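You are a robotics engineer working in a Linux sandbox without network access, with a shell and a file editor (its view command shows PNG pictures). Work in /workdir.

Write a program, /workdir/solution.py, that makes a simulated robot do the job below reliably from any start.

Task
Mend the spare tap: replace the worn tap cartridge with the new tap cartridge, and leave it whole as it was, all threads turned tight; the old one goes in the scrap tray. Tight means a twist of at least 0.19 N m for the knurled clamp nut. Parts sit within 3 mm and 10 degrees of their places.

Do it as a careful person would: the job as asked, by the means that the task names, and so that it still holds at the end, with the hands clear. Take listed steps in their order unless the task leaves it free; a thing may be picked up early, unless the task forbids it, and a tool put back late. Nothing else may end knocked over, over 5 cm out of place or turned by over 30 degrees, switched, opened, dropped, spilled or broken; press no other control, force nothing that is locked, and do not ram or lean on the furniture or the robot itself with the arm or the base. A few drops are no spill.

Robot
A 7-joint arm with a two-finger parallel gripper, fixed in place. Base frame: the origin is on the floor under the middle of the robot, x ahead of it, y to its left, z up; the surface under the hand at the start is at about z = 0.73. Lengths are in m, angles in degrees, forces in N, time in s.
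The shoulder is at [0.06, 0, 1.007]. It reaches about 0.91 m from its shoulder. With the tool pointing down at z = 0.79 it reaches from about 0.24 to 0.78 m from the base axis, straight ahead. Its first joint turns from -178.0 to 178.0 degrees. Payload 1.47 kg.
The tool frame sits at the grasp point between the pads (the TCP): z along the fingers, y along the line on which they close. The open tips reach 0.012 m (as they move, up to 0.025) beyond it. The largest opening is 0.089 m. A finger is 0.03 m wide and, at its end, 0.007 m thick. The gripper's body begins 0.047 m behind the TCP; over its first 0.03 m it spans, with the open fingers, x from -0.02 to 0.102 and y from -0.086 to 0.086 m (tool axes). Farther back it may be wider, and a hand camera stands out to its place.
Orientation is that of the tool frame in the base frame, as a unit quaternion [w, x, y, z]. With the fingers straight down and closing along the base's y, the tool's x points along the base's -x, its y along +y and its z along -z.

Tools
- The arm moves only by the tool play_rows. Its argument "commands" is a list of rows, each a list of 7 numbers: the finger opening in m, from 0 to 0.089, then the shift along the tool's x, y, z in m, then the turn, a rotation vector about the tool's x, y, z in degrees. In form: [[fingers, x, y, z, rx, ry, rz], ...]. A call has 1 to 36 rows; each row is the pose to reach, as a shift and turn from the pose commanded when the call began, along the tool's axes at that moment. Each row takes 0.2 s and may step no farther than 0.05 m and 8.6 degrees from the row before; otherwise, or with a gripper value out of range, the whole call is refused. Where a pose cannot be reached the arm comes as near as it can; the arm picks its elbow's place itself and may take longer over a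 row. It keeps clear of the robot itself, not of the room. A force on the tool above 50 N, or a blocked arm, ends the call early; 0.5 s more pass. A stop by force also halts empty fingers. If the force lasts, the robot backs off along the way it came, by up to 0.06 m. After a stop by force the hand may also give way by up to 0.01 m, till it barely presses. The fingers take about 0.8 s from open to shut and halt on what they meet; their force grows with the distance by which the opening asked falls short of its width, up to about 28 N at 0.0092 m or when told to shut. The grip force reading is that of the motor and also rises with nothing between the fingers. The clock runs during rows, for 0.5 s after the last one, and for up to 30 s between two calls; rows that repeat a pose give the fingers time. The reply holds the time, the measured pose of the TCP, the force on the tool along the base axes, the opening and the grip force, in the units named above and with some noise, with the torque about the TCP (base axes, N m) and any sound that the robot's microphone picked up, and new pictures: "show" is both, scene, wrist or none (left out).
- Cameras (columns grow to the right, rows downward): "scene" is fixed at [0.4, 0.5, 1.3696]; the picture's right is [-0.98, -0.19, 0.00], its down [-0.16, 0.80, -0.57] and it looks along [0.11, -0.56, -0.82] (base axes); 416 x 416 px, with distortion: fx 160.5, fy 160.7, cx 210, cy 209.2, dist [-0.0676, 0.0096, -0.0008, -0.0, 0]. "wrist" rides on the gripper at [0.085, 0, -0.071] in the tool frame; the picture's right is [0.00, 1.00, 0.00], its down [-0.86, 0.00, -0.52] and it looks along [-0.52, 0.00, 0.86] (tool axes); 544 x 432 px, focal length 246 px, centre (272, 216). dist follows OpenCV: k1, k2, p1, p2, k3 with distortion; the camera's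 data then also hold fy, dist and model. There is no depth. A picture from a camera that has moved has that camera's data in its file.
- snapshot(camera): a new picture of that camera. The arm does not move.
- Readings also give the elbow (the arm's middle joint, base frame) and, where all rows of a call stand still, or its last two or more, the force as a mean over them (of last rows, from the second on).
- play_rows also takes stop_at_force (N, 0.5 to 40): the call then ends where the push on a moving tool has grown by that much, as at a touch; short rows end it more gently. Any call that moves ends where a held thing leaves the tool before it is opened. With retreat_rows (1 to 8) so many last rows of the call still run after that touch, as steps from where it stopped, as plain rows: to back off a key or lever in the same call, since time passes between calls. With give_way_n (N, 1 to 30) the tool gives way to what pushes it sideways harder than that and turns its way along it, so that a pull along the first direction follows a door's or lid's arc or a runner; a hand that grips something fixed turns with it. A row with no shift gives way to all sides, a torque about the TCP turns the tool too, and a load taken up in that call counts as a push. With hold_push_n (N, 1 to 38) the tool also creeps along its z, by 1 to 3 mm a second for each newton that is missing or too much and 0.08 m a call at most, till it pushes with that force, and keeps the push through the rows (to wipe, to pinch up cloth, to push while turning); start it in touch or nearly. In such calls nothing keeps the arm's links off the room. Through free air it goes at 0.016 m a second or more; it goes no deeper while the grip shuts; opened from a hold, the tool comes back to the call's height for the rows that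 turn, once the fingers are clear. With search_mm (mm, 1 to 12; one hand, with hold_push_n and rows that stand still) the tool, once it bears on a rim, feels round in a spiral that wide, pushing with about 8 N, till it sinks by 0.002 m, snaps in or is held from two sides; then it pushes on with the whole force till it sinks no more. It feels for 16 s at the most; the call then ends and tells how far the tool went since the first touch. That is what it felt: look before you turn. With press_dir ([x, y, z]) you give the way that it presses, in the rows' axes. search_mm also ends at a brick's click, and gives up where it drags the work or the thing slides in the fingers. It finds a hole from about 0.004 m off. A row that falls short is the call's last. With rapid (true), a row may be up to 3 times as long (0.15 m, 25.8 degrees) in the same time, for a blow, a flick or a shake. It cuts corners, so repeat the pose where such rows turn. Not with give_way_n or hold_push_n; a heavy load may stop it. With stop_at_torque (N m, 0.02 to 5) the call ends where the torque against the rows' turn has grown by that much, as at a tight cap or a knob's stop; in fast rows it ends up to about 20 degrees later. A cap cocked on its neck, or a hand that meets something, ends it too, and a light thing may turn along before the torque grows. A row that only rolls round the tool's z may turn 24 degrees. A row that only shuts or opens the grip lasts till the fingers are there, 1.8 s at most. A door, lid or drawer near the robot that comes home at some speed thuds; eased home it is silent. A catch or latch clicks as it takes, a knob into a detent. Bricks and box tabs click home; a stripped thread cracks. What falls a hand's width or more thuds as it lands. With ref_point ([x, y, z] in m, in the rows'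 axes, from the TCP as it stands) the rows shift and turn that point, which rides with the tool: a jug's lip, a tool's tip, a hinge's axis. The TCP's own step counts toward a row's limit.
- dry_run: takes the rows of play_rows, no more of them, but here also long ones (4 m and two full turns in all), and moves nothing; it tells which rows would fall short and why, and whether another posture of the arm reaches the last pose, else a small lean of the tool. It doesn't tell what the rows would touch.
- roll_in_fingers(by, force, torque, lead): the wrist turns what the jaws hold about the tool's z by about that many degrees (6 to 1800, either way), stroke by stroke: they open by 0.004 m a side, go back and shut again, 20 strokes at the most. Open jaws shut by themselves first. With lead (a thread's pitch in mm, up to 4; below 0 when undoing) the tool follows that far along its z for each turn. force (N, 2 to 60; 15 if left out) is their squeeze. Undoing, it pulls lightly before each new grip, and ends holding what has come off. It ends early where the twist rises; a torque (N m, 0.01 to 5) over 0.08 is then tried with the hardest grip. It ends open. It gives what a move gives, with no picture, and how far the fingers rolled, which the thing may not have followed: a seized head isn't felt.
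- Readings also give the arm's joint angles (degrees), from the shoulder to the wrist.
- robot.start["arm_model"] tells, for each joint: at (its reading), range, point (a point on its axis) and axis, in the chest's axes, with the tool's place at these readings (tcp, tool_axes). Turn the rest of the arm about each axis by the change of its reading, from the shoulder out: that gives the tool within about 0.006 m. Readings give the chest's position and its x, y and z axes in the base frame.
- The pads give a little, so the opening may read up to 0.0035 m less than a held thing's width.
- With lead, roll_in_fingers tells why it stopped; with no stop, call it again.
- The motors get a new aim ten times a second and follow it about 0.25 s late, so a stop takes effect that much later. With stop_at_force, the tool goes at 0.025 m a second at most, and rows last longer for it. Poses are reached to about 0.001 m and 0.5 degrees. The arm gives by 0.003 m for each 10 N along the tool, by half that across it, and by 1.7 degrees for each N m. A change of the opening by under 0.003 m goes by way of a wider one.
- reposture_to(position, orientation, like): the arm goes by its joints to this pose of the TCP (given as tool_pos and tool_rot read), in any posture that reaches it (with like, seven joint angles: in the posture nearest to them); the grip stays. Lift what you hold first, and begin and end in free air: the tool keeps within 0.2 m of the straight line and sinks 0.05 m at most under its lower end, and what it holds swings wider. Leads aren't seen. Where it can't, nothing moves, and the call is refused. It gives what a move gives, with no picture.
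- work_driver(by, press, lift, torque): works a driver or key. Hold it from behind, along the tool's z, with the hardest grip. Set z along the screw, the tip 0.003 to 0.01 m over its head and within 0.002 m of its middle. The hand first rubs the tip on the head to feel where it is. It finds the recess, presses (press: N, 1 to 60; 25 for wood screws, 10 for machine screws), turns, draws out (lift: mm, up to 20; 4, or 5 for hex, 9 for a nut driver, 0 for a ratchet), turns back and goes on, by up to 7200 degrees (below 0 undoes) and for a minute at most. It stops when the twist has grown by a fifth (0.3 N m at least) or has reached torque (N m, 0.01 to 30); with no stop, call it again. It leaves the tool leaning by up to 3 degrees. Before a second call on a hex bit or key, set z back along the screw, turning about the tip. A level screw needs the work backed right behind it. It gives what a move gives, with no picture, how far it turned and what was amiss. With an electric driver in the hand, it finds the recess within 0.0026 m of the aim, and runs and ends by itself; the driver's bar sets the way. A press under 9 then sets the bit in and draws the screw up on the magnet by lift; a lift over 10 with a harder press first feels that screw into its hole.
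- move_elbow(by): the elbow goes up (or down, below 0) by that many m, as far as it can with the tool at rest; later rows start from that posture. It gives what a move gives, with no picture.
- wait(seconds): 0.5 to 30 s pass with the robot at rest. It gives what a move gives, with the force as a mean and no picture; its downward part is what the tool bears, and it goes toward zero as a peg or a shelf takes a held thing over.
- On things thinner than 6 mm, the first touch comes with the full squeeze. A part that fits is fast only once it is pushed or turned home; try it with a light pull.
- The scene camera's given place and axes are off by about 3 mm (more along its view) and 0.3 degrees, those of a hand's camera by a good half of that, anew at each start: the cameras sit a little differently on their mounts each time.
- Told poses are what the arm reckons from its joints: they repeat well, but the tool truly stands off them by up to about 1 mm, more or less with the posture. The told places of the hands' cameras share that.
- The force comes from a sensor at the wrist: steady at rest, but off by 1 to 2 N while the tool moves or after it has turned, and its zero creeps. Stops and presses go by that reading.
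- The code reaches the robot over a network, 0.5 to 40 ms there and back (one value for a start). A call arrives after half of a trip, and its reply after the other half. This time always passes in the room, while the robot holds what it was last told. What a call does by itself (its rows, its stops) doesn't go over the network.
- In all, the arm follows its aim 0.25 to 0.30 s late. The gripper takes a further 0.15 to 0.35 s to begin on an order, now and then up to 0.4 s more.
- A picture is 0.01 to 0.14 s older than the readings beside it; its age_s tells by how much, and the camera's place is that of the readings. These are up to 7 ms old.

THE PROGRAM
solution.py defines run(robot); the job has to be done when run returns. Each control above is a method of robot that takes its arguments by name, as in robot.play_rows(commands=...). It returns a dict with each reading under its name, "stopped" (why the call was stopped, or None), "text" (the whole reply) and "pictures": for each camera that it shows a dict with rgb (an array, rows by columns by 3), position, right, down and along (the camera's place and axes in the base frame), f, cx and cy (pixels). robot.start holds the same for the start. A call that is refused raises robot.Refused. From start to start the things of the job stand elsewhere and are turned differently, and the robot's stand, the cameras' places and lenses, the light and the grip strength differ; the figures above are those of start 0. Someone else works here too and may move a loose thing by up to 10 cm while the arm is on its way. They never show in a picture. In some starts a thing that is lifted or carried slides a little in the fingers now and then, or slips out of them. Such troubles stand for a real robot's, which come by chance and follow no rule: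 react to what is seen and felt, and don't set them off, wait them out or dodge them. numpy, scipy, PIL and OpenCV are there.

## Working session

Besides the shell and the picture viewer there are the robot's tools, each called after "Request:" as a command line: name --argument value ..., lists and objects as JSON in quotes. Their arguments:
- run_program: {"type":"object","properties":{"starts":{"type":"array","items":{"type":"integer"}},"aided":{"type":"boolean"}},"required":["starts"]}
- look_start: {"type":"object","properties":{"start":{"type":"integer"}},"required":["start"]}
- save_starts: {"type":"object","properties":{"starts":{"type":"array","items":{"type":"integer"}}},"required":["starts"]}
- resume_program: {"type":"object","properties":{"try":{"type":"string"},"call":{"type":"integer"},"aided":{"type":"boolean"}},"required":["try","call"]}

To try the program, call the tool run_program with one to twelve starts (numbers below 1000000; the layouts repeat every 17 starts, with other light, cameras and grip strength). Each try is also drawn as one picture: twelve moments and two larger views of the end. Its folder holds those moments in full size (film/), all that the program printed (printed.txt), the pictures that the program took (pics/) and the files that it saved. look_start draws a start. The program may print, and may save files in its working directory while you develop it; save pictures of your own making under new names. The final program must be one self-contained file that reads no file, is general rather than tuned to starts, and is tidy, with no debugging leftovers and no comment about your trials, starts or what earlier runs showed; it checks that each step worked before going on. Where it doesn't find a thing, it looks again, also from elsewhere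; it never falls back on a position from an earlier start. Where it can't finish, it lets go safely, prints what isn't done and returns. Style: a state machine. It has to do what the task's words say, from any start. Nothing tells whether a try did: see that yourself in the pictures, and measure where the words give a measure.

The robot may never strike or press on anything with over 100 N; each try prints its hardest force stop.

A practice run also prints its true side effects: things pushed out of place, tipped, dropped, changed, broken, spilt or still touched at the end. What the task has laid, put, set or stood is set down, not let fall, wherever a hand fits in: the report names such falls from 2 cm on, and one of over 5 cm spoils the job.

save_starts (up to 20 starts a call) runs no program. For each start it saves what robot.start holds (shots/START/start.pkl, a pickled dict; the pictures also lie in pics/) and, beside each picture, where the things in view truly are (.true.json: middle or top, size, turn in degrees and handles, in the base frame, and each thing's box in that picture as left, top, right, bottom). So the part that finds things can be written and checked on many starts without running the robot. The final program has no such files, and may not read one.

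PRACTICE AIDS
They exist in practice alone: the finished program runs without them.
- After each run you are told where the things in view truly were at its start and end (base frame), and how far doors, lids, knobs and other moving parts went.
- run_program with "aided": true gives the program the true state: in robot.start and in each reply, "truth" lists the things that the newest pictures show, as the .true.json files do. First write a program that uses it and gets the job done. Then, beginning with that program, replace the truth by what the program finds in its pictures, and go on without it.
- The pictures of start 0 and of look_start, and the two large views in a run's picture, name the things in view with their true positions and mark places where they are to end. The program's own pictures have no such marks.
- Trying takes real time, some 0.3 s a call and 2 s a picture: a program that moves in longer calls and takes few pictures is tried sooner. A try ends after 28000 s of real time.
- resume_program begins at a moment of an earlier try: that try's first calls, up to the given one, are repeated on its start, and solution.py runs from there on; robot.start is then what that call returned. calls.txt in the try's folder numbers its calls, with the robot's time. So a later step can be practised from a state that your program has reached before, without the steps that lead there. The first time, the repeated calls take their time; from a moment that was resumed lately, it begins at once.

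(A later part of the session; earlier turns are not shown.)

```bash
cd /workdir; ls runs/014_start2 | grep -v '^v[0-9]' ; ls runs/014_start2/pics | wc -l; wc -l runs/014_start2/log.txt; grep -n '^==' runs/014_start2/log.txt | head -60 | cut -c1-80 | paste - - - 
```

```text
bench.pkl
calls.txt
film
film.png
log.txt
pics
printed.txt
solution.py
9112
29427 runs/014_start2/log.txt
1:== FIND_TAP handle call 0 cpu 1	17:== MEASURE_TAP handle call 14 cpu 4	40:== MAP_BENCH handle call 34 cpu 5
71:== DECIDE handle call 56 cpu 23	72:== GRIP_ON_TAP handle call 56 cpu 23	81:== PULL_OFF handle call 64 cpu 23
84:== PUT_ASIDE handle call 66 cpu 23	92:== DECIDE handle call 72 cpu 23	93:== DECIDE cover call 72 cpu 23
94:== GRIP_ON_TAP cover call 72 cpu 23	101:== PULL_OFF cover call 78 cpu 24	104:== PUT_ASIDE cover call 80 cpu 24
112:== DECIDE cover call 86 cpu 24	113:== DECIDE clamp nut call 86 cpu 24	114:== GRIP_ON_TAP clamp nut call 86 cpu 24
120:== UNSCREW clamp nut call 91 cpu 24	159:== PULL_OFF clamp nut call 129 cpu 25	162:== PUT_ASIDE clamp nut call 131 cpu 25
170:== DECIDE clamp nut call 137 cpu 26	171:== DECIDE worn cartridge call 137 cpu 26	172:== GRIP_ON_TAP worn cartridge call 137 cpu 26
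178:== PULL_OFF worn cartridge call 142 cpu 26	181:== SCRAP worn cartridge call 144 cpu 26	196:== DECIDE worn cartridge call 153 cpu 27
197:== DECIDE new cartridge call 153 cpu 27	198:== FIND_KEY new cartridge call 153 cpu 27	208:== PICK_UP new cartridge call 160 cpu 27
209:== STAND_UP new cartridge call 160 cpu 27	224:== DECIDE new cartridge call 173 cpu 30	225:== FIND_KEY new cartridge call 173 cpu 30
235:== PICK_UP new cartridge call 180 cpu 31	236:== STAND_UP new cartridge call 180 cpu 31	248:== DECIDE new cartridge call 190 cpu 33
249:== FIND_KEY new cartridge call 190 cpu 33	259:== PICK_UP new cartridge call 197 cpu 34	260:== STAND_UP new cartridge call 197 cpu 34
272:== DECIDE new cartridge call 207 cpu 37	273:== FIND_KEY new cartridge call 207 cpu 37	283:== PICK_UP new cartridge call 214 cpu 38
284:== STAND_UP new cartridge call 214 cpu 38	298:== DECIDE new cartridge call 226 cpu 41	299:== FIND_KEY new cartridge call 226 cpu 41
309:== PICK_UP new cartridge call 233 cpu 42	310:== STAND_UP new cartridge call 233 cpu 42	323:== DECIDE new cartridge call 244 cpu 45
324:== FIND_KEY new cartridge call 244 cpu 45	334:== PICK_UP new cartridge call 251 cpu 45	335:== STAND_UP new cartridge call 251 cpu 45
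351:== DECIDE new cartridge call 265 cpu 48	352:== FIND_KEY new cartridge call 265 cpu 48	362:== PICK_UP new cartridge call 272 cpu 49
363:== STAND_UP new cartridge call 272 cpu 49	376:== DECIDE new cartridge call 283 cpu 52	377:== FIND_KEY new cartridge call 283 cpu 52
387:== PICK_UP new cartridge call 290 cpu 52	388:== STAND_UP new cartridge call 290 cpu 52	402:== DECIDE new cartridge call 302 cpu 56
403:== FIND_KEY new cartridge call 302 cpu 56	413:== PICK_UP new cartridge call 309 cpu 56	414:== STAND_UP new cartridge call 309 cpu 56
```

```bash
cd /workdir; cat src/10_basics.py src/20_shapes.py src/30_view.py
```

```text
"""Mend the spare tap: swap its worn cartridge for the new one and put it together again.

The job is a state machine (class Job, at the end). Before it come, in this order: the
parts' shapes, the hand camera, fitting shapes to pictures, the map of the bench, the arm,
and the skills that the states use. Lengths are in m and angles in degrees.
"""
from dataclasses import dataclass, field
from enum import Enum, auto
from functools import cached_property, lru_cache

import cv2
import numpy as np
from scipy import ndimage
from scipy.optimize import least_squares
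from scipy.spatial import ConvexHull, cKDTree
from scipy.spatial.transform import Rotation

MM = 0.001
UP = np.array([0.0, 0.0, 1.0])
DOWN = np.diag([-1.0, 1.0, -1.0])
WIDE = 0.088


class Trouble(Exception):
    """A step did not work."""


class Slipped(Trouble):
    """The held part has left the fingers."""


# ---------------------------------------------------------------- geometry

def ramp(x, zero, one):
    return np.clip((x - zero) / (one - zero), 0, 1)


def wrap(angle):
    return (angle + 180.0) % 360.0 - 180.0


def heading(angle):
    return np.array([np.cos(np.radians(angle)), np.sin(np.radians(angle)), 0.0])


def bearing(v):
    return float(np.degrees(np.arctan2(v[1], v[0])))


def flat_distance(a, b):
    return float(np.hypot(a[0] - b[0], a[1] - b[1]))


def at_height(p, z):
    return np.array([p[0], p[1], z])


def turn(x=0.0, y=0.0, z=0.0):
    """The matrix of a rotation vector."""
    return cv2.Rodrigues(np.radians([x, y, z]))[0]


def turn_vector(R):
    return Rotation.from_matrix(R).as_rotvec(degrees=True)


def tool_turn(yaw, lean=0.0, cant=0.0):
    """Fingers down with the camera looking towards yaw; a lean above 0 raises the camera."""
    return turn(z=yaw) @ turn(y=lean) @ turn(x=cant) @ DOWN


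def tool_angles(R):
    return Rotation.from_matrix(R @ DOWN).as_euler("ZYX", degrees=True)


@dataclass
class Pose:
    p: np.ndarray
    R: np.ndarray = field(default_factory=lambda: np.eye(3))

    def apply(self, points):
        return points @ self.R.T + self.p

    def inverse(self):
        return Pose(-self.R.T @ self.p, self.R.T)

    def shifted(self, by):
        return Pose(self.p + by, self.R)

    def __matmul__(self, other):
        return Pose(self.apply(other.p), self.R @ other.R)

    @property
    def yaw(self):
        return bearing(self.R[:, 0])

    @property
    def tilt(self):
        return float(np.degrees(np.arccos(np.clip(self.R[2, 2], -1, 1))))


# ---------------------------------------------------------------- shapes (outlines given in mm)

def box(xs, ys, zs):
    return np.array([[x, y, z] for x in xs for y in ys for z in zs], float) * MM


def ring(radius, z, count=36):
    a = np.linspace(0, 2 * np.pi, count, endpoint=False)
    return np.stack([radius * np.cos(a), radius * np.sin(a), np.full(count, z)], axis=1) * MM


def lathe(*profile):
    return np.concatenate([ring(radius, z) for radius, z in profile])


def faces(block):
    return np.unique(ConvexHull(block).equations.round(5), axis=0)


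def outside_by(solids, points):
    """About how far points lie outside some convex solids, given by their faces; below 0 inside."""
    return np.min([(points @ planes[:, :3].T + planes[:, 3]).max(axis=1) for planes in solids], axis=0)


@dataclass(eq=False)
class Shape:
    """A thing in its own frame: origin at its foot, z up its axis, x towards its lever, key or spout."""
    name: str
    colour: str
    pieces: list  # convex, the main one first
    width: float = 0.0
    holes: tuple = ()  # (radius, height, +1 if it faces up or -1)
    round: bool = False
    hollow: bool = False
    rests: tuple = ()  # turns about x and y in which it can lie when it has fallen
    grip: tuple = ()  # (height of the TCP, width) for a grip from above
    pinch: tuple = ()  # (point, width) for a grip when it has fallen
    seat: float = 0.0  # height of its foot over the bench when it is fitted
    entry: float = 0.0  # how far over its seat it first meets the tap

    @cached_property
    def points(self):
        return np.concatenate(self.pieces)

    @cached_property
    def height(self):
        return float(self.points[:, 2].max())

    @cached_property
    def middle(self):
        return UP * self.pieces[0][:, 2].max() / 2

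    @cached_property
    def solids(self):
        return [faces(piece) for piece in self.pieces]

    @cached_property
    def filling(self):
        """Points inside the pieces that have the thing's colour."""
        return np.concatenate([piece.mean(axis=0) * (1 - share) + share * piece[::len(piece) // 14 + 1]
                               for piece in self.pieces[:2] for share in (0.45, 0.8)])

    @cached_property
    def skin(self):
        """Points all over its surface, about 6 mm apart."""
        shares = np.array([(i, j, 24 - i - j) for i in range(25) for j in range(25 - i)]) / 24
        hulls = [ConvexHull(piece) for piece in self.pieces]
        walls = [hull.points[hull.simplices[abs(hull.equations[:, 2]) * self.hollow < 0.9]] for hull in hulls]
        points = (shares @ np.concatenate(walls)).reshape(-1, 3)
        return points[np.unique(np.round(points / 0.006), axis=0, return_index=True)[1]]


def cartridge(name, colour):
    body, collar = lathe((12.3, 0), (12.3, 35.5)), lathe((8.7, 35.5), (8.7, 46))
    stem = box((-3.9, 3.9), (-3.9, 3.9), (46, 67.7))
    return Shape(name, colour, [body, collar, stem], width=0.025, rests=((0, 90),),
                 grip=(0.073, 0.008), pinch=((0, 0, 0.025), 0.025), seat=0.078, entry=0.024)


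HANDLE = Shape("handle", "black", [lathe((19.6, 0), (19.8, 23.6), (18, 26)), box((0, 77.4), (-7.6, 7.6), (19, 23.8))],
               width=0.040, rests=((0, 180), (90, 9), (-90, 9)),
               grip=(0.028, 0.040), pinch=((0.038, 0, 0.0215), 0.015), seat=0.130, entry=0.016)
COVER = Shape("cover", "grey", [lathe((24.3, 0), (24.5, 28), (22.5, 33), (15, 36))],
              width=0.049, holes=((9.9, 35.8, 1), (22, 0, -1)), round=True, rests=((0, 90), (0, 180)),
              grip=(0.030, 0.049), pinch=((0, 0, 0.019), 0.049), seat=0.088, entry=0.030)
NUT = Shape("clamp nut", "brass", [lathe((20.8, 0), (20.9, 26.2), (20, 27))],
            width=0.042, holes=((9.4, 27, 1), (16.5, 0, -1)), round=True, rests=((0, 90), (0, 180)),
            grip=(0.028, 0.042), pinch=((0, 0, 0.019), 0.042), seat=0.091, entry=0.011)
WORN = cartridge("worn cartridge", "brown")
NEW = cartridge("new cartridge", "blue")
TRAY = Shape("scrap tray", "red", [np.r_[box((-51, 51), (-41, 41), [0]), box((-54.5, 54.5), (-44.5, 44.5), [25])]],
             width=0.1, hollow=True)
TAP = Shape("tap", "grey", [lathe((23, 0), (23, 88), (16, 102)), box((-42, 42), (-42, 42), (0, 12)),
                            np.r_[box([20], (-9, 9), (36, 58)), box([100], (-8, 8), (54, 77))]])
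TAP_HEIGHT = HANDLE.seat + HANDLE.height
TRAY_FLOOR = 0.004
DOTS = np.array([[0, -0.0039, HANDLE.height], [0, 0.0039, HANDLE.height]])  # red and blue, on the handle
KEY = box([15], (-1, 1), (4, 7, 10))  # red, on the cartridge
PITCH, THREAD_TURNS = 0.0015, 4
TIGHT = 0.19  # N m


def tip_reach(opening):
    """How far the finger tips stand beyond the TCP: they swing on arcs."""
    return float(np.sqrt(0.055 ** 2 - (opening / 2 - 0.009) ** 2) - 0.030)


def gripper_blocks(opening):
    """Convex blocks, in the tool frame, of the pads, the knuckles and the palm."""
    tip, gap = tip_reach(opening) / MM, opening / 2 / MM
    pad = np.r_[box((-15, 15), (gap, gap + 7), [tip]), box((-16, 16), (gap, gap + 16), [tip - 36])]
    joint = np.r_[box((-16, 16), (gap, gap + 17), [tip - 36]), box((-16, 16), (gap, gap + 34), [tip - 58])]
    links = np.r_[box((-16, 16), (gap, gap + 40), [tip - 60]), box((-16, 16), (10, 58), [-91])]
    palm = np.r_[box((-24, 24), (-54, 54), [-47]), box((-28, 28), (-56, 56), [-77])]
    return [block * [1, side, 1] for block in (pad, joint, links) for side in (1, -1)] + [palm]


@lru_cache(maxsize=None)
def hand_shape(opening):
    body = np.r_[box((-28, 28), (-56, 56), [-77]), box((-42, 42), (-56, 56), (-100, -150))]
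    camera = np.r_[box((60, 104), (-24, 24), [-58]), box((30, 117), (-24, 24), (-78, -150))]
    wrist = lathe((46, -150), (46, -290))[::3]
    return Shape("hand", "black", gripper_blocks(opening) + [body, camera, wrist])


# ---------------------------------------------------------------- the hand camera

def sample(image, uv):
    """Bilinear values of an image at points of shape (..., 2); 0 outside it."""
    flat = uv.reshape(-1, 2)
    grid = np.zeros((len(flat) // 256 + 1, 256, 2), np.float32)
    grid.reshape(-1, 2)[:len(flat)] = flat
    values = cv2.remap(image, grid, None, cv2.INTER_LINEAR)
    return values.reshape(-1, *image.shape[2:])[:len(flat)].reshape(uv.shape[:-1] + image.shape[2:])


class View:
    """A picture of the hand camera, scaled so that the bench is about white."""

    def __init__(self, picture, tool, opening, mount):
        self.tool = tool
        axes = np.array([picture["right"], picture["down"], picture["along"]], float)
        self.told = Pose(np.array(picture["position"], float), axes.T)
        self.camera = self.told @ mount
        self.f = float(picture["f"])
        self.centre = np.array([picture["cx"], picture["cy"]], float) - 0.5
        raw = cv2.GaussianBlur(picture["rgb"].astype(np.float32), (0, 0), 0.7)
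        self.clear = self.unhidden(raw.shape[:2], opening)
        pixels = raw[::3, ::3][self.clear[::3, ::3] > 0]
        light = pixels.min(axis=1)
        low, high = np.percentile(light, [65, 90])
        self.rgb = raw / np.median(pixels[(light >= low) & (light <= high)], axis=0).clip(1)
        self.colours = {}

    def unhidden(self, size, opening):
        """1 where the gripper is not in the way."""
        clear = np.ones(size, np.uint8)
        for block in gripper_blocks(opening):
            uv = self.project(self.tool.apply(block))
            cv2.fillConvexPoly(clear, cv2.convexHull(np.round(uv).astype(np.int32)), 0)
        return cv2.erode(clear, np.ones((9, 9), np.uint8), borderValue=0).astype(np.float32)

    def scale(self, points):
        """Pixels for each metre at these points."""
        return self.f / np.maximum((points - self.camera.p) @ self.camera.R[:, 2], 0.005)

    def project(self, points):
        return (points - self.camera.p) @ self.camera.R[:, :2] * self.scale(points)[..., None] + self.centre

    def shows(self, points):
        """The share of the points that lie in the picture, clear of the gripper."""
        return float(sample(self.clear, self.project(points)).mean())

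    def on_level(self, uv, z):
        """Where the rays through these pixels meet the height z."""
        xy = (np.asarray(uv, float) - self.centre) / self.f
        ray = xy @ self.camera.R[:, :2].T + self.camera.R[:, 2]
        return self.camera.p + ray * ((z - self.camera.p[2]) / np.minimum(ray[..., 2], -1e-3))[..., None]

    def colour(self, name):
        """How well each pixel, from 0 to 1, matches one of the job's colours."""
        if name not in self.colours:
            r, g, b = np.moveaxis(np.log(self.rgb + 0.05), -1, 0)
            light = self.rgb.mean(axis=2)
            around = cv2.blur(cv2.dilate(cv2.blur(light, (9, 9)), np.ones((61, 61))), (41, 41))
            light = light / around.clip(0.8, 1.1)
            plain = ramp(np.maximum(abs(r - g), abs(g - b)), 0.2, 0.1)
            tests = {
                "red": lambda: ramp(r - g, 0.35, 0.6) * ramp(g - b, 0.45, 0.25),
                "blue": lambda: ramp(b - r, 0.2, 0.42),
                "brass": lambda: ramp(g - b, 0.3, 0.55) * ramp(r - g, 0.55, 0.4),
                "brown": lambda: (ramp(r - b, 0.12, 0.25) * ramp(r - g, 0.4, 0.27) * ramp(g - b, 0.6, 0.35)
                                  * ramp(light, 0.85, 0.65)),
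                "black": lambda: plain * ramp(light, 0.48, 0.33),
                "grey": lambda: plain * ramp(r - b, 0.14, 0.0) * ramp(light, 0.75, 0.6) * ramp(light, 0.15, 0.32),
                "white": lambda: ramp(abs(r - b), 0.35, 0.2) * ramp(light, 0.55, 0.8),
            }
            self.colours[name] = (tests[name]() * self.clear).astype(np.float32)
        return self.colours[name]

    def dot_pairs(self):
        """Pixel places (red, blue) of neighbouring dots, as on top of the handle."""
        r, g, b = np.moveaxis(self.rgb, -1, 0)
        dots = []
        for excess in (r - np.maximum(g, b), b - r):
            strong = (excess / (self.rgb.mean(axis=2) + 0.1) > 0.28) & (self.clear > 0)
            count, labels, stats, _ = cv2.connectedComponentsWithStats(strong.astype(np.uint8))
            dots.append([])
            for i in range(1, count):
                x, y, w, h, area = stats[i]
                if 5 <= area <= 700 and area > 0.45 * w * h:
                    weight = excess[y:y + h, x:x + w] * (labels[y:y + h, x:x + w] == i)
                    row, column = ndimage.center_of_mass(ramp(weight / weight.max(), 0.3, 0.7))
                    dots[-1].append((np.array([x + column, y + row]), max(w, h)))
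        return [np.array([red, blue]) for red, a in dots[0] for blue, b in dots[1]
                if np.linalg.norm(red - blue) < a + b + 2 and 0.4 < a / b < 2.5]
```

```bash
cd /workdir; cat src/40_fit.py src/50_map.py
```

```text
# ---------------------------------------------------------------- fitting shapes to pictures

SLIDING = np.array([1, 1, 0, 0, 0, 1])
LEVEL = np.array([1, 1, 1, 0, 0, 1])
LOOSE = np.ones(6)
SPREAD = np.random.default_rng(0).uniform(-1, 1, (900, 6))


def hull_sides(uv):
    """Corner numbers of a convex hull and the outward normal of the side after each."""
    order = cv2.convexHull(uv.astype(np.float32), returnPoints=False)[:, 0]
    side = np.roll(uv[order], -1, axis=0) - uv[order]
    length = np.linalg.norm(side, axis=1).clip(1e-9)
    return order, side[:, ::-1] * [1, -1] / length[:, None], length


def outline(shape, pose, view):
    """The edges that a view should show: points on the shape, picture normals, and which are rims of holes."""
    pictured = [view.project(pose.apply(piece)) for piece in shape.pieces]
    hulls = [hull_sides(uv) for uv in pictured]
    spacing = max(1.5, sum(hull[2].sum() for hull in hulls) / 90)
    points, normals, inner = [], [], []
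    for i, (piece, (order, outward, length)) in enumerate(zip(shape.pieces, hulls)):
        ends = np.cumsum(length)
        along = np.arange(min(spacing, ends[-1]) / 2, ends[-1], spacing)
        side = np.searchsorted(ends, along)
        share = ((ends[side] - along) / length[side])[:, None]
        spots = share * piece[order[side]] + (1 - share) * piece[np.roll(order, -1)[side]]
        uv, seen = view.project(pose.apply(spots)) + 0.5 * outward[side], np.ones(len(side), bool)
        for j, (corners, facing, _) in enumerate(hulls):
            if j != i:
                seen &= (uv @ facing.T - (pictured[j][corners] * facing).sum(axis=1)).max(axis=1) > 0
        points.append(spots[seen])
        normals.append(outward[side][seen])
    outer = sum(map(len, points))
    eye = pose.inverse().apply(view.camera.p)
    for radius, z, facing in shape.holes:
        if facing * (eye[2] - z * MM) > 0.25 * np.linalg.norm(eye):
            rim = ring(radius, z, 24)
            uv = view.project(pose.apply(rim))
            side = np.roll(uv, -1, axis=0) - np.roll(uv, 1, axis=0)
            points.append(rim)
            normals.append(side[:, ::-1] * [1, -1] / np.linalg.norm(side, axis=1, keepdims=True))
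    points, normals = np.concatenate(points), np.concatenate(normals)
    seen = sample(view.clear, view.project(pose.apply(points))) > 0.99
    return points[seen], normals[seen], (np.arange(len(points)) >= outer)[seen]


class Edges:
    """The edges that a view shows along the normals of a shape's outline, within some reach of it."""

    def __init__(self, shape, pose, view, reach):
        points, normals, inner = outline(shape, pose, view)
        world, middle = pose.apply(points), pose.apply(shape.middle)
        uv = view.project(world)
        by_shift = ((view.project(world[:, None] + MM * np.eye(3)) - uv[:, None]) * normals[:, None]).sum(axis=2)
        self.flow = np.hstack([by_shift, np.radians(np.cross((world - middle) / MM, by_shift))])
        self.reach = float(np.clip(reach * view.scale(middle), 2, 50))
        steps = np.arange(-np.ceil(self.reach) - 2, np.ceil(self.reach) + 3)
        lines = uv[:, None] + steps[None, :, None] * normals[:, None]
        rgb, tint = sample(view.rgb, lines), sample(view.colour(shape.colour), lines)
        slope = np.linalg.norm(rgb[:, 2:] - rgb[:, :-2], axis=2)
        before, here, after = slope[:, :-2], slope[:, 1:-1], slope[:, 2:]
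        contrast = here / (rgb[:, 2:-2].mean(axis=2) + 0.25)
        colour_ends = np.where(inner[:, None], 1, tint[:, :-4] - tint[:, 4:])
        self.clearness = ((here >= before) * (here > after) * contrast / (contrast + 0.1) * ramp(contrast, 0.03, 0.1)
                          * (0.6 + 0.4 * colour_ends))
        self.offsets = steps[2:-2] + np.clip((after - before) / (4 * here - 2 * (before + after)).clip(1e-6), -0.5, 0.5)

    def nearest(self):
        """For each outline point: how many pixels off its likeliest edge lies, and how clear that is."""
        best = np.argmax(self.clearness * np.exp(-0.7 * (self.offsets / self.reach) ** 2), axis=1)
        return self.offsets[np.arange(len(best)), best], self.clearness[np.arange(len(best)), best]

    def votes(self, moves):
        """How much edge the outline would meet after each of these moves."""
        spread = ndimage.maximum_filter1d(self.clearness, 2 * int(self.reach / 10) + 1, axis=1)
        spread = np.pad(ndimage.gaussian_filter1d(spread, max(0.6, self.reach / 15), axis=1), ((0, 0), (1, 1)))
        at = np.clip(np.rint(self.flow @ moves.T) + spread.shape[1] // 2, 0, spread.shape[1] - 1).astype(int)
        return np.take_along_axis(spread, at, axis=1).sum(axis=0)


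def moved(shape, pose, move):
    """A pose after a shift (mm) and a turn about the thing's middle."""
    middle, R = pose.apply(shape.middle), turn(*move[3:])
    return Pose(middle + move[:3] * MM + R @ (pose.p - middle), R @ pose.R)


def align(shape, pose, views, free, shift, angle):
    """The move of a pose, within a shift (mm) and an angle, that meets most edges."""
    moves = SPREAD * free * np.repeat([shift, angle], 3)
    votes = sum(Edges(shape, pose, view, 1.5 * shift * MM).votes(moves) for view in views)
    return moved(shape, pose, moves[np.argmax(votes - 0.01 * abs(moves).sum(axis=1))])


def refine(shape, pose, views, free=SLIDING, reaches=(4, 2.5, 1.5, 1, 1)):
    """Moves a pose in its free directions till its outline lies on the pictures' edges."""
    for reach in reaches:
        edges = [Edges(shape, pose, view, reach * MM) for view in views]
        flow = np.concatenate([e.flow for e in edges]) * free
        wanted, trust = np.concatenate([e.nearest() for e in edges], axis=1)
        spread = np.concatenate([np.full(len(e.flow), e.reach / 4) for e in edges])
        weight = trust
        for _ in range(4):
            move = np.linalg.solve(flow.T @ (weight[:, None] * flow) + 0.05 * np.eye(6), flow.T @ (weight * wanted))
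            weight = trust / (1 + ((flow @ move - wanted) / spread) ** 2)
        pose = moved(shape, pose, move)
    return pose


def showing(shape, pose, views, count=4):
    """The views that show a thing best."""
    body = pose.apply(shape.filling)
    views = [view for view in views if view.shows(body) > 0.7]
    return sorted(views, key=lambda view: np.linalg.norm(view.camera.p - pose.p))[:count]


def agreement(shape, pose, views):
    """How well edges and colour bear a pose out, from 0 to about 0.8."""
    scores = []
    for view in showing(shape, pose, views):
        body = pose.apply(shape.filling)
        edges = Edges(shape, pose, view, 1.5 * MM)
        offsets, clearness = edges.nearest()
        met = (clearness * np.exp(-(1.7 * offsets / edges.reach) ** 2)).sum() / max(len(offsets), 10)
        fill = sample(view.colour(shape.colour), view.project(body)).mean() / view.shows(body)
        scores.append(met * (0.4 + 0.6 * ramp(fill, 0.1, 0.7)))
    return float(np.mean(scores)) if scores else 0.0


def likely_places(shape, views, grid, count):
    """The points of a grid at which the views agree on a patch of the thing's colour and size."""
    total, seen = np.zeros(len(grid)), np.zeros(len(grid))
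    circle = ring(shape.width / MM, 0, 8)[:, :2]
    for view in views:
        uv, around = view.project(grid), view.scale(grid)[:, None, None] * circle
        core, inner, outer = (sample(view.colour(shape.colour), uv[:, None] + k * around).mean(axis=1)
                              for k in (0.2, 0.4, 0.9))
        total += (core + inner) / 2 - 0.8 * outer
        seen += sample(view.clear, uv)
    strength, places = total / (seen + 0.5), []
    while len(places) < count and strength.max() > 0.08:
        places.append(grid[strength.argmax()])
        strength[np.linalg.norm(grid - places[-1], axis=1) < 0.6 * shape.width] = 0
    return places


def resting(shape, R, middle, floor=None):
    """A pose with the thing's middle at, or with a floor over, a point."""
    p = middle - R @ shape.middle
    return Pose(p if floor is None else at_height(p, floor - (shape.points @ R[2]).min()), R)


def attitudes(shape, fallen=False, leaning=False):
    """Turns in which a thing may stand, lie or lean."""
    for x, y in ((0, 0),) + shape.rests * fallen + ((0, 45), (0, 135)) * leaning:
        for yaw in range(0, 360, 360 if shape.round and y % 180 == 0 else 24):
            yield turn(z=yaw) @ turn(y=y) @ turn(x=x)


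def best_fit(shape, views, starts, free):
    """(agreement, pose) of the best fit from these first guesses."""
    fits = []
    for pose in starts:
        near = showing(shape, pose, views, 3)
        if near:
            pose = align(shape, align(shape, pose, near, free, 14, 14), near, free, 6, 10)
            pose = refine(shape, pose, near, free, (3,))
            fits.append((agreement(shape, pose, near), pose, showing(shape, pose, views) or near))
    fits.sort(key=lambda fit: -fit[0])
    poses = [refine(shape, pose, near, free) for _, pose, near in fits[:4]]
    return max(((agreement(shape, pose, views), pose) for pose in poses), key=lambda fit: fit[0], default=(0.0, None))


def level_grid(middle, radius, heights, step=0.006):
    ticks = np.arange(-radius, radius + step / 2, step)
    grid = np.stack(np.meshgrid(middle[0] + ticks, middle[1] + ticks, heights), axis=-1).reshape(-1, 3)
    return grid[np.linalg.norm(grid[:, :2] - middle[:2], axis=1) <= radius]


def key_direction(pose, views):
    """The way that a standing cartridge's red key faces, or None if no view shows it."""
    yaws = np.arange(0, 360, 3)
    redness = np.zeros(len(yaws))
    for view in views:
        facing = ramp(abs(wrap(yaws - bearing(view.camera.p - pose.p))), 85, 70)
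        keys = np.array([Pose(pose.p, turn(z=yaw)).apply(KEY) for yaw in yaws])
        r, g, b = np.moveaxis(np.log(sample(view.rgb, view.project(keys)) + 0.05), -1, 0)
        redness += facing * ramp(r - np.maximum(g, b), 0.12, 0.45).mean(axis=1)
    if redness.max() < 0.25:
        return None
    off = wrap(yaws - yaws[redness.argmax()])
    return float(yaws[redness.argmax()] + np.average(off, weights=redness * (abs(off) < 25)))


def calibrate(views, handle):
    """The camera's mount and the handle's pose, from its dots seen all round at a known height."""
    sightings = []
    for view in views:
        expected = view.project(handle.apply(DOTS))
        reach = 0.02 * view.scale(handle.p)
        pairs = [pair for pair in view.dot_pairs() if np.linalg.norm((pair - expected).mean(axis=0)) < reach]
        if pairs:
            sightings.append((view, min(pairs, key=lambda pair: np.linalg.norm(np.diff(pair - expected, axis=0)))))
    if len(sightings) < 4:
        raise Trouble("the dots on the handle are not seen")

    def unpack(x):
        return Pose(x[:3] * MM, turn(*x[3:6])), Pose(handle.p + at_height(x[6:8] * MM, 0), turn(z=handle.yaw + x[8]))

    def misses(x):
        mount, pose = unpack(x)
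        for view, _ in sightings:
            view.camera = view.told @ mount
        pixels = [(view.project(pose.apply(DOTS)) - pair).ravel() for view, pair in sightings]
        return np.r_[np.concatenate(pixels) / 0.3, x[:3] / 2, x[3:6] / 0.2]

    result = least_squares(misses, np.zeros(9), loss="soft_l1", f_scale=2)
    if np.median(abs(result.fun)) > 2:
        raise Trouble("the views of the handle do not agree")
    return unpack(result.x)


# ---------------------------------------------------------------- the bench and what stands on it

def texture(view):
    """A picture's fine detail, scaled to about the same strength everywhere, and that strength."""
    light = np.log(view.rgb.mean(axis=2) + 0.2)
    detail = (light - cv2.GaussianBlur(light, (0, 0), 2.5)) * view.clear
    return detail / np.sqrt(cv2.blur(detail ** 2, (9, 9)).clip(0) + 0.008 ** 2), abs(detail)


def stereo_points(view, neighbours, low, high):
    """Where the detail of a view lies, found by matching it with other views level by level."""
    detail, strength = texture(view)
    rows, columns = np.nonzero(strength[::2, ::2] > 0.015)
    pixels = 2 * np.stack([columns, rows], axis=1)
    corners = view.centre + np.array([[-90, -90], [90, -90], [90, 90], [-90, 90]])
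    levels = view.camera.p[2] - 1 / np.linspace(*1 / (view.camera.p[2] - np.array([low, high])), 110)
    match = np.zeros((len(levels), len(pixels)), np.float32)
    for other in neighbours:
        theirs = texture(other)[0]
        for i, z in enumerate(levels):
            warp = cv2.getPerspectiveTransform(np.float32(other.project(view.on_level(corners, z))), np.float32(corners))
            product = detail * cv2.warpPerspective(theirs, warp, detail.shape[::-1])
            match[i] += cv2.blur(product, (11, 11))[2 * rows, 2 * columns] / len(neighbours)
    best = match.argmax(axis=0)
    rival = np.where(abs(np.arange(len(levels))[:, None] - best) > 4, match, 0).max(axis=0)
    sure = (match.max(axis=0) > np.maximum(0.6, rival + 0.15)) & (best > 0) & (best < len(levels) - 1)
    return view.on_level(pixels[sure], levels[best[sure]])


def standing_points(views, bench_z):
    """Points of what stands on the bench, from a row of views; each is borne out by a second view."""
    clouds = [stereo_points(view, (before, after), bench_z - 0.04, bench_z + 0.29)
              for before, view, after in zip(views, views[1:], views[2:])]
    kept = []
    for i, cloud in enumerate(clouds):
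        others = cKDTree(np.concatenate(clouds[:i] + clouds[i + 1:]))
        kept.append(cloud[others.query(cloud, 4, distance_upper_bound=0.01)[0][:, -1] < 0.01])
    return np.concatenate(kept)


class Bench:
    """The bench around the tap: where it is bare, what stands on it, and where the job's things are."""
    CELL = 0.01
    CORNER = np.array([-0.45, -0.7])  # of the mapped area, in the tap's frame
    SIZE = (90, 150)

    def __init__(self, tap):
        self.tap, self.z = tap, float(tap.p[2])
        self.things = {TAP: tap, **{part: self.seat(part) for part in (WORN, NUT, COVER, HANDLE)}}
        self.clutter = np.zeros((0, 3))
        cells = np.moveaxis(np.indices(self.SIZE), 0, -1) * self.CELL + self.CORNER
        self.cells = tap.apply(np.dstack([cells, np.zeros(self.SIZE)]))
        self.to_edge, self.to_clutter = np.zeros(self.SIZE), np.zeros(self.SIZE)

    def seat(self, part):
        return self.tap.shifted(UP * part.seat)

    def cell(self, points):
        index = np.round((self.tap.inverse().apply(points)[..., :2] - self.CORNER) / self.CELL).astype(int)
        return tuple(np.clip(index, 0, np.array(self.SIZE) - 1).T)

    def chart(self, views):
        """Finds the bench's edges and the things on it that have no shape of their own here."""
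        white = sum(sample(view.colour("white"), view.project(self.cells)) for view in views)
        seen = sum(sample(view.clear, view.project(self.cells)) for view in views)
        white = ndimage.binary_opening(white > 0.7 * seen + 0.3, iterations=2)
        labels, _ = ndimage.label(white)
        near = white & (np.linalg.norm(self.cells - self.tap.p, axis=2) < 0.12)
        if not near.any():
            raise Trouble("no bare bench is seen around the tap")
        top = np.zeros(self.SIZE, np.uint8)
        cv2.fillConvexPoly(top, cv2.convexHull(cv2.findNonZero(np.isin(labels, labels[near]).astype(np.uint8))), 1)
        self.to_edge = ndimage.distance_transform_edt(top) * self.CELL

        points = standing_points(views, self.z)
        points = points[points[:, 2] - self.z > np.where(self.to_edge[self.cell(points)] > 0.03, 0.012, 0.05)]
        for shape, pose in self.things.items():
            points = points[outside_by(shape.solids, pose.inverse().apply(points)) > 0.022]
        heights = np.zeros(self.SIZE)
        np.maximum.at(heights, self.cell(points), points[:, 2] - self.z)
        heights = ndimage.grey_closing(heights, size=(3, 11))
        self.to_clutter = ndimage.distance_transform_edt(heights == 0) * self.CELL
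        self.clutter = np.concatenate([(self.cells + (heights - below)[..., None] * UP)[heights > below]
                                       for below in np.arange(0, 0.3, 0.03)])

    def obstacles(self, without=None):
        return np.concatenate([self.clutter] + [pose.apply(shape.skin) for shape, pose in self.things.items()
                                                if shape is not without])

    def gap(self, shape, pose, obstacles):
        """How near a shape comes to the obstacles, up to 0.03."""
        local = pose.inverse().apply(obstacles)
        local = local[np.all((local > shape.points.min(axis=0) - 0.03) & (local < shape.points.max(axis=0) + 0.03), axis=1)]
        return float(outside_by(shape.solids, local).min(initial=0.03))

    def free_spots(self, near):
        """Bare places on the bench; those near a point and far from the edge come first."""
        spots = self.cells[::2, ::2][((self.to_edge > 0.055) & (self.to_clutter > 0.04))[::2, ::2]]
        spots = spots[cKDTree(self.obstacles()[:, :2]).query(spots[:, :2])[0] > 0.05]
        cost = np.linalg.norm(spots[:, :2] - near[:2], axis=1) + 0.12 * ramp(self.to_edge[self.cell(spots)], 0.12, 0.05)
        return spots[np.argsort(cost)]

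    def in_tray(self, shape, pose):
        local = (self.things[TRAY].inverse() @ pose).apply(shape.points)
        return bool(np.all(abs(local[:, :2]) < TRAY.points[:, :2].max(axis=0)) and local[:, 2].min() < 0.012)
```

```bash
cd /workdir; cat src/60_arm.py; cat dev/hooks.py; cat dev/build
```

```text
# ---------------------------------------------------------------- the arm

class Linkage:
    """The arm's joints, used to tell which poses it can take with its elbow up."""

    def __init__(self, start):
        model = start["arm_model"]
        chest = Pose(np.array(start["chest position"], float), np.array(start["chest axes"], float).T)
        self.at, self.range = np.array(model["at"], float), np.array(model["range"], float)
        self.points, self.axes = chest.apply(np.array(model["point"])), np.array(model["axis"]) @ chest.R.T
        self.tool = chest @ Pose(np.array(model["tcp"]), np.array(model["tool_axes"]).T)
        self.shoulder = self.points[0]

    def azimuth(self, point):
        return bearing(point - self.shoulder)

    def forward(self, joints):
        link, points, axes = Pose(np.zeros(3)), [], []
        for point, axis, change in zip(self.points, self.axes, joints - self.at):
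            points.append(link.apply(point))
            axes.append(link.R @ axis)
            R = turn(*axis * change)
            link = link @ Pose(point - R @ point, R)
        return link @ self.tool, np.array(points), np.array(axes)

    def solve(self, pose):
        """Joint angles for a pose, with the third joint at zero; None if it is out of easy reach."""
        azimuth = self.azimuth(pose.p)
        joints = np.array([azimuth, 10, 0, 70, 0, 60, wrap(azimuth - tool_angles(pose.R)[0] - 180)], float)
        for _ in range(40):
            tool, points, axes = self.forward(joints)
            error = np.r_[pose.p - tool.p, 0.3 * cv2.Rodrigues(pose.R @ tool.R.T)[0][:, 0]]
            if np.linalg.norm(error) < 0.002:
                joints[6] = wrap(joints[6])
                within = np.all((joints > self.range[:, 0] + 12) & (joints < self.range[:, 1] - 12))
                return joints if within and joints[3] < 138 and abs(joints[4]) < 75 and joints[5] > 8 else None
            J = np.hstack([np.cross(axes, tool.p - points), 0.3 * axes]).T * [1, 1, 0, 1, 1, 1, 1]
            change = np.degrees(J.T @ np.linalg.solve(J @ J.T + 5e-4 * np.eye(6), error))
            joints += change * min(1.0, 20 / abs(change).max())
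        return None

    def forearm(self, pose):
        points = self.forward(self.solve(pose))[1]
        return np.linspace(points[5], points[3], 8)

    def strain(self, pose):
        """0 for an easy pose, about 1 near the end of the wrist's roll, infinite out of reach."""
        joints = self.solve(pose)
        if joints is None:
            return np.inf
        return float(ramp(abs(joints[6]), 125, 165) + ramp(abs(joints[4]), 30, 75) + ramp(joints[5], 25, 8))


class Arm:
    """Moves in the base frame. aim is the commanded pose and pose the measured one."""

    def __init__(self, robot):
        self.robot, self.linkage = robot, Linkage(robot.start)
        self.mount = Pose(np.zeros(3))  # correction of the hand camera's told place
        self.held_width = None
        self.read(robot.start)
        self.aim, self.opening = self.pose, min(self.width, WIDE)

    def read(self, reply):
        w, x, y, z = reply["tool_rot"]
        self.pose = Pose(np.array(reply["tool_pos"], float), Rotation.from_quat([x, y, z, w]).as_matrix())
        self.width, self.joints = float(reply["grip_width"]), np.array(reply["joint angles"], float)
        self.force = np.array(reply.get("mean force") or reply["contact_force"], float)
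        self.twist = float(reply["wrist_torque"][2])
        self.stopped, self.heard = reply["stopped"] or "", str(reply.get("heard", ""))

    def play(self, rows, **options):
        """Plays rows of shift and turn; returns whether a stop that was asked for ended them."""
        reply = self.robot.play_rows(commands=[[self.opening, *map(float, row)] for row in rows], **options)
        self.read(reply)
        short = "out of reach" in reply["text"]
        if self.stopped or short or "hold_push_n" in options:
            self.aim = self.pose
        else:
            self.aim = self.aim @ Pose(np.array(rows[-1][:3], float), turn(*rows[-1][3:]))
        if self.held_width and ("left the tool" in self.stopped or self.width < 0.4 * self.held_width):
            raise Slipped("it slipped out of the fingers")
        if short or (self.stopped and not options):
            raise Trouble("the arm did not get there: " + (self.stopped or "out of reach"))
        return bool(self.stopped)

    def follow(self, poses, step=0.03, turn_step=7.5, **options):
        """Goes through poses by steps no longer than these."""
        path = [self.aim]
        for pose in poses:
            last = path[-1]
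            shift, spin = pose.p - last.p, turn_vector(pose.R @ last.R.T)
            count = int(max(np.linalg.norm(shift) / step, np.linalg.norm(spin) / turn_step)) + 1
            path += [Pose(last.p + shift * k, turn(*spin * k) @ last.R) for k in np.arange(1, count + 1) / count]
        path = path[1:]
        while path:
            rows = []
            while path and len(rows) < 36 and (not rows or np.linalg.norm(rows[-1][3:]) < 165):
                change = self.aim.inverse() @ path.pop(0)
                rows.append(np.r_[change.p, turn_vector(change.R)])
            if self.play(rows, **options):
                return True
        return False

    def shift(self, by, step=0.015, **options):
        return self.follow([self.aim.shifted(by)], step, **options)

    def feel(self, by, force=3.0, step=0.002):
        """Shifts slowly; returns whether it touched something."""
        return self.shift(by, step, stop_at_force=force)

    def centre_on(self, point):
        """Takes out what the joints' friction leaves of a sideways error."""
        for _ in range(4):
            error = at_height(point - self.pose.p, 0)
            if np.linalg.norm(error) < 0.4 * MM:
                break
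            self.shift(0.5 * error, 0.003)

    def roll(self, by, rate, rise=0.0, **options):
        """Turns about the fingers' axis, clockwise from above, by rate degrees a row."""
        count = int(np.ceil(abs(by) / rate))
        return self.play([[0, 0, -rise * k, 0, 0, by * k] for k in np.arange(1, count + 1) / count], **options)

    def grip(self, opening):
        self.opening = float(min(opening, WIDE))
        if opening > 0:
            self.held_width = None
        self.play([np.zeros(6)])

    def rest(self, seconds=0.5):
        self.read(self.robot.wait(seconds=seconds))

    def reposture(self, pose):
        """Goes by the joints to a pose in free air, elbow up."""
        x, y, z, w = Rotation.from_matrix(pose.R).as_quat().tolist()
        like = self.linkage.solve(pose).tolist()
        self.read(self.robot.reposture_to(position=pose.p.tolist(), orientation=[w, x, y, z], like=like))
        self.aim = pose

    def way_to(self, goal):
        """Poses from the aim to a goal, turning the way that keeps the wrist off its stops."""
        joints, shoulder = self.linkage.solve(goal), self.linkage.shoulder
        if joints is None:
            raise Trouble("the place is out of reach")
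        first = tool_angles(self.aim.R)
        change = wrap(tool_angles(goal.R) - first)
        natural = self.linkage.azimuth(goal.p) - self.linkage.azimuth(self.aim.p) + self.joints[6] - joints[6]
        change[0] += 360 * round((natural - change[0]) / 360)
        way = []
        for k in np.linspace(0, 1, int(max(flat_distance(goal.p, self.aim.p) / 0.02, abs(change).max() / 14)) + 2):
            p = self.aim.p + k * (goal.p - self.aim.p)
            nearest = min(0.3, flat_distance(self.aim.p, shoulder), flat_distance(goal.p, shoulder))
            p += heading(self.linkage.azimuth(p)) * max(0.0, nearest - flat_distance(p, shoulder))
            way.append(Pose(p, tool_turn(*first + k * change)))
        return way

    def look(self):
        picture = self.robot.snapshot(camera="wrist")["pictures"]["wrist"]
        return View(picture, self.pose, self.width, self.mount)


# ================= development hooks
import pickle as _pk, time as _tm, sys as _sys
np.set_printoptions(precision=4, suppress=True, linewidth=220)
def LOG(*a):
    with open('log.txt','a') as f: print(*a,file=f)
class Spy:
    def __init__(s,robot):
        s._r=robot; s.start=robot.start; s.Refused=robot.Refused; s.last=robot.start; s.n=0; s.truth={}; s.arm=None
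    def __getattr__(s,name):
        f=getattr(s._r,name)
        def call(**kw):
            who=[]; fr=_sys._getframe(1)
            while fr and fr.f_code.co_name!='run':
                if isinstance(fr.f_locals.get('self'),Arm): s.arm=fr.f_locals['self']
                if fr.f_code.co_name not in('play','follow','shift'): who.append(fr.f_code.co_name)
                fr=fr.f_back
            r=f(**kw); s.n+=1
            if name=='snapshot':
                rr={**s.last,'truth':None,**r,'mount':np.r_[s.arm.mount.p,turn_vector(s.arm.mount.R)]}; rr.pop('arm_model',None)
                _pk.dump(rr,open(f'v{s.n:03d}.pkl','wb')); s.truth={x['name']:x for x in r.get('truth') or []}
                LOG(s.n,'/'.join(who[::-1]),'PIC')
            elif 'tool_pos' in r:
                s.last=r; q=r['tool_rot']; e=tool_angles(Rotation.from_quat([*q[1:],q[0]]).as_matrix())
                extra=[l.replace("the force on the tool changed by as much as was asked","TOUCH").split('; the commanded')[0] for l in r['text'].split('\n') if not l.startswith(('time_s','tool_pos','tool_rot','contact_force','wrist_torque','grip_width','finger_force','joint angles','elbow','chest','joints allow','stops so','mean force'))]
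                LOG(s.n,'/'.join(who[::-1]),'t%.0f'%r['time_s'],'%.1f %.1f %.1f'%tuple(np.array(r['tool_pos'])*1e3),'a %.0f %.0f %.0f'%tuple(e),'F %.1f %.1f %.1f'%tuple(r['contact_force']),'T',r['wrist_torque'][2],'w%.1f'%(r['grip_width']*1e3),'J',*[int(x) for x in r['joint angles'][2:]],*extra)
            return r
        return call
TN={'handle':'tap handle','cover':'tap cover','clamp nut':'knurled clamp nut','worn cartridge':'worn tap cartridge','new cartridge':'tap cartridge','scrap tray':'scrap tray'}
def _centre(S,P):
    c=(S.points.max(0)+S.points.min(0))/2
    return P.apply(c+([0.0017,0,0] if 'cartridge' in S.name and P.tilt<5 else 0))
def _desc(S,P):
    if P is None: return 'None'
    t=SPY.truth.get(TN.get(S.name)); c=_centre(S,P)
    o='%s %.1f %.1f %.1f yaw %.0f tilt %.0f'%(S.name,*c*1e3,P.yaw,P.tilt)
    if t: o+=' | err %.1f %.1f %.1f yaw %.0f truetilt %.0f'%(*(c-t['centre'])*1e3,wrap(P.yaw-t['yaw']+90),t['tilt'])
    return o
_bf=best_fit
def best_fit(S,views,starts,free):
    t=_tm.process_time(); r=_bf(S,views,starts,free); LOG('      fit %.2f'%r[0],_desc(S,r[1]),'free',int(sum(free)),'%.1fs'%(_tm.process_time()-t)); return r
_cal=calibrate
def calibrate(v,h):
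    m,p=_cal(v,h); LOG('      mount',m.p*1e3,turn_vector(m.R),_desc(HANDLE,p)); return m,p
_kd=key_direction
def key_direction(P,v):
    y=_kd(P,v); LOG('      key',y if y is None else _desc(NEW,Pose(P.p,turn(z=y)))); return y
def _wrap_state(name):
    f=getattr(Job,name)
    def g(self):
        LOG('==',name.upper(),self.steps[0][1].name if self.steps else '','call',SPY.n,'cpu %.0f'%_tm.process_time()); SPY.state=name
        if self.bench is not None: _pk.dump(dict(state=name,n=SPY.n,steps=len(self.steps),mount=self.arm.mount.__dict__,tap=self.bench.tap.__dict__,things={k.name:v.__dict__ for k,v in self.bench.things.items()},clutter=self.bench.clutter,to_edge=self.bench.to_edge,to_clutter=self.bench.to_clutter),open('bench.pkl','wb'))
        try: return f(self)
        except Exception as e: LOG('!!',type(e).__name__,e); raise
    g.__code__=g.__code__.replace(co_name='run'); setattr(Job,name,g)
for _s in State:
    if _s is not State.END: _wrap_state(_s.name.lower())
def run(robot):
    global SPY,JOB
    SPY=Spy(robot); JOB=Job(SPY); SPY.arm=JOB.arm; JOB.run()
#!/bin/bash
cd /workdir; cat src/*.py "$@" > solution.py; python -c "import solution"
```

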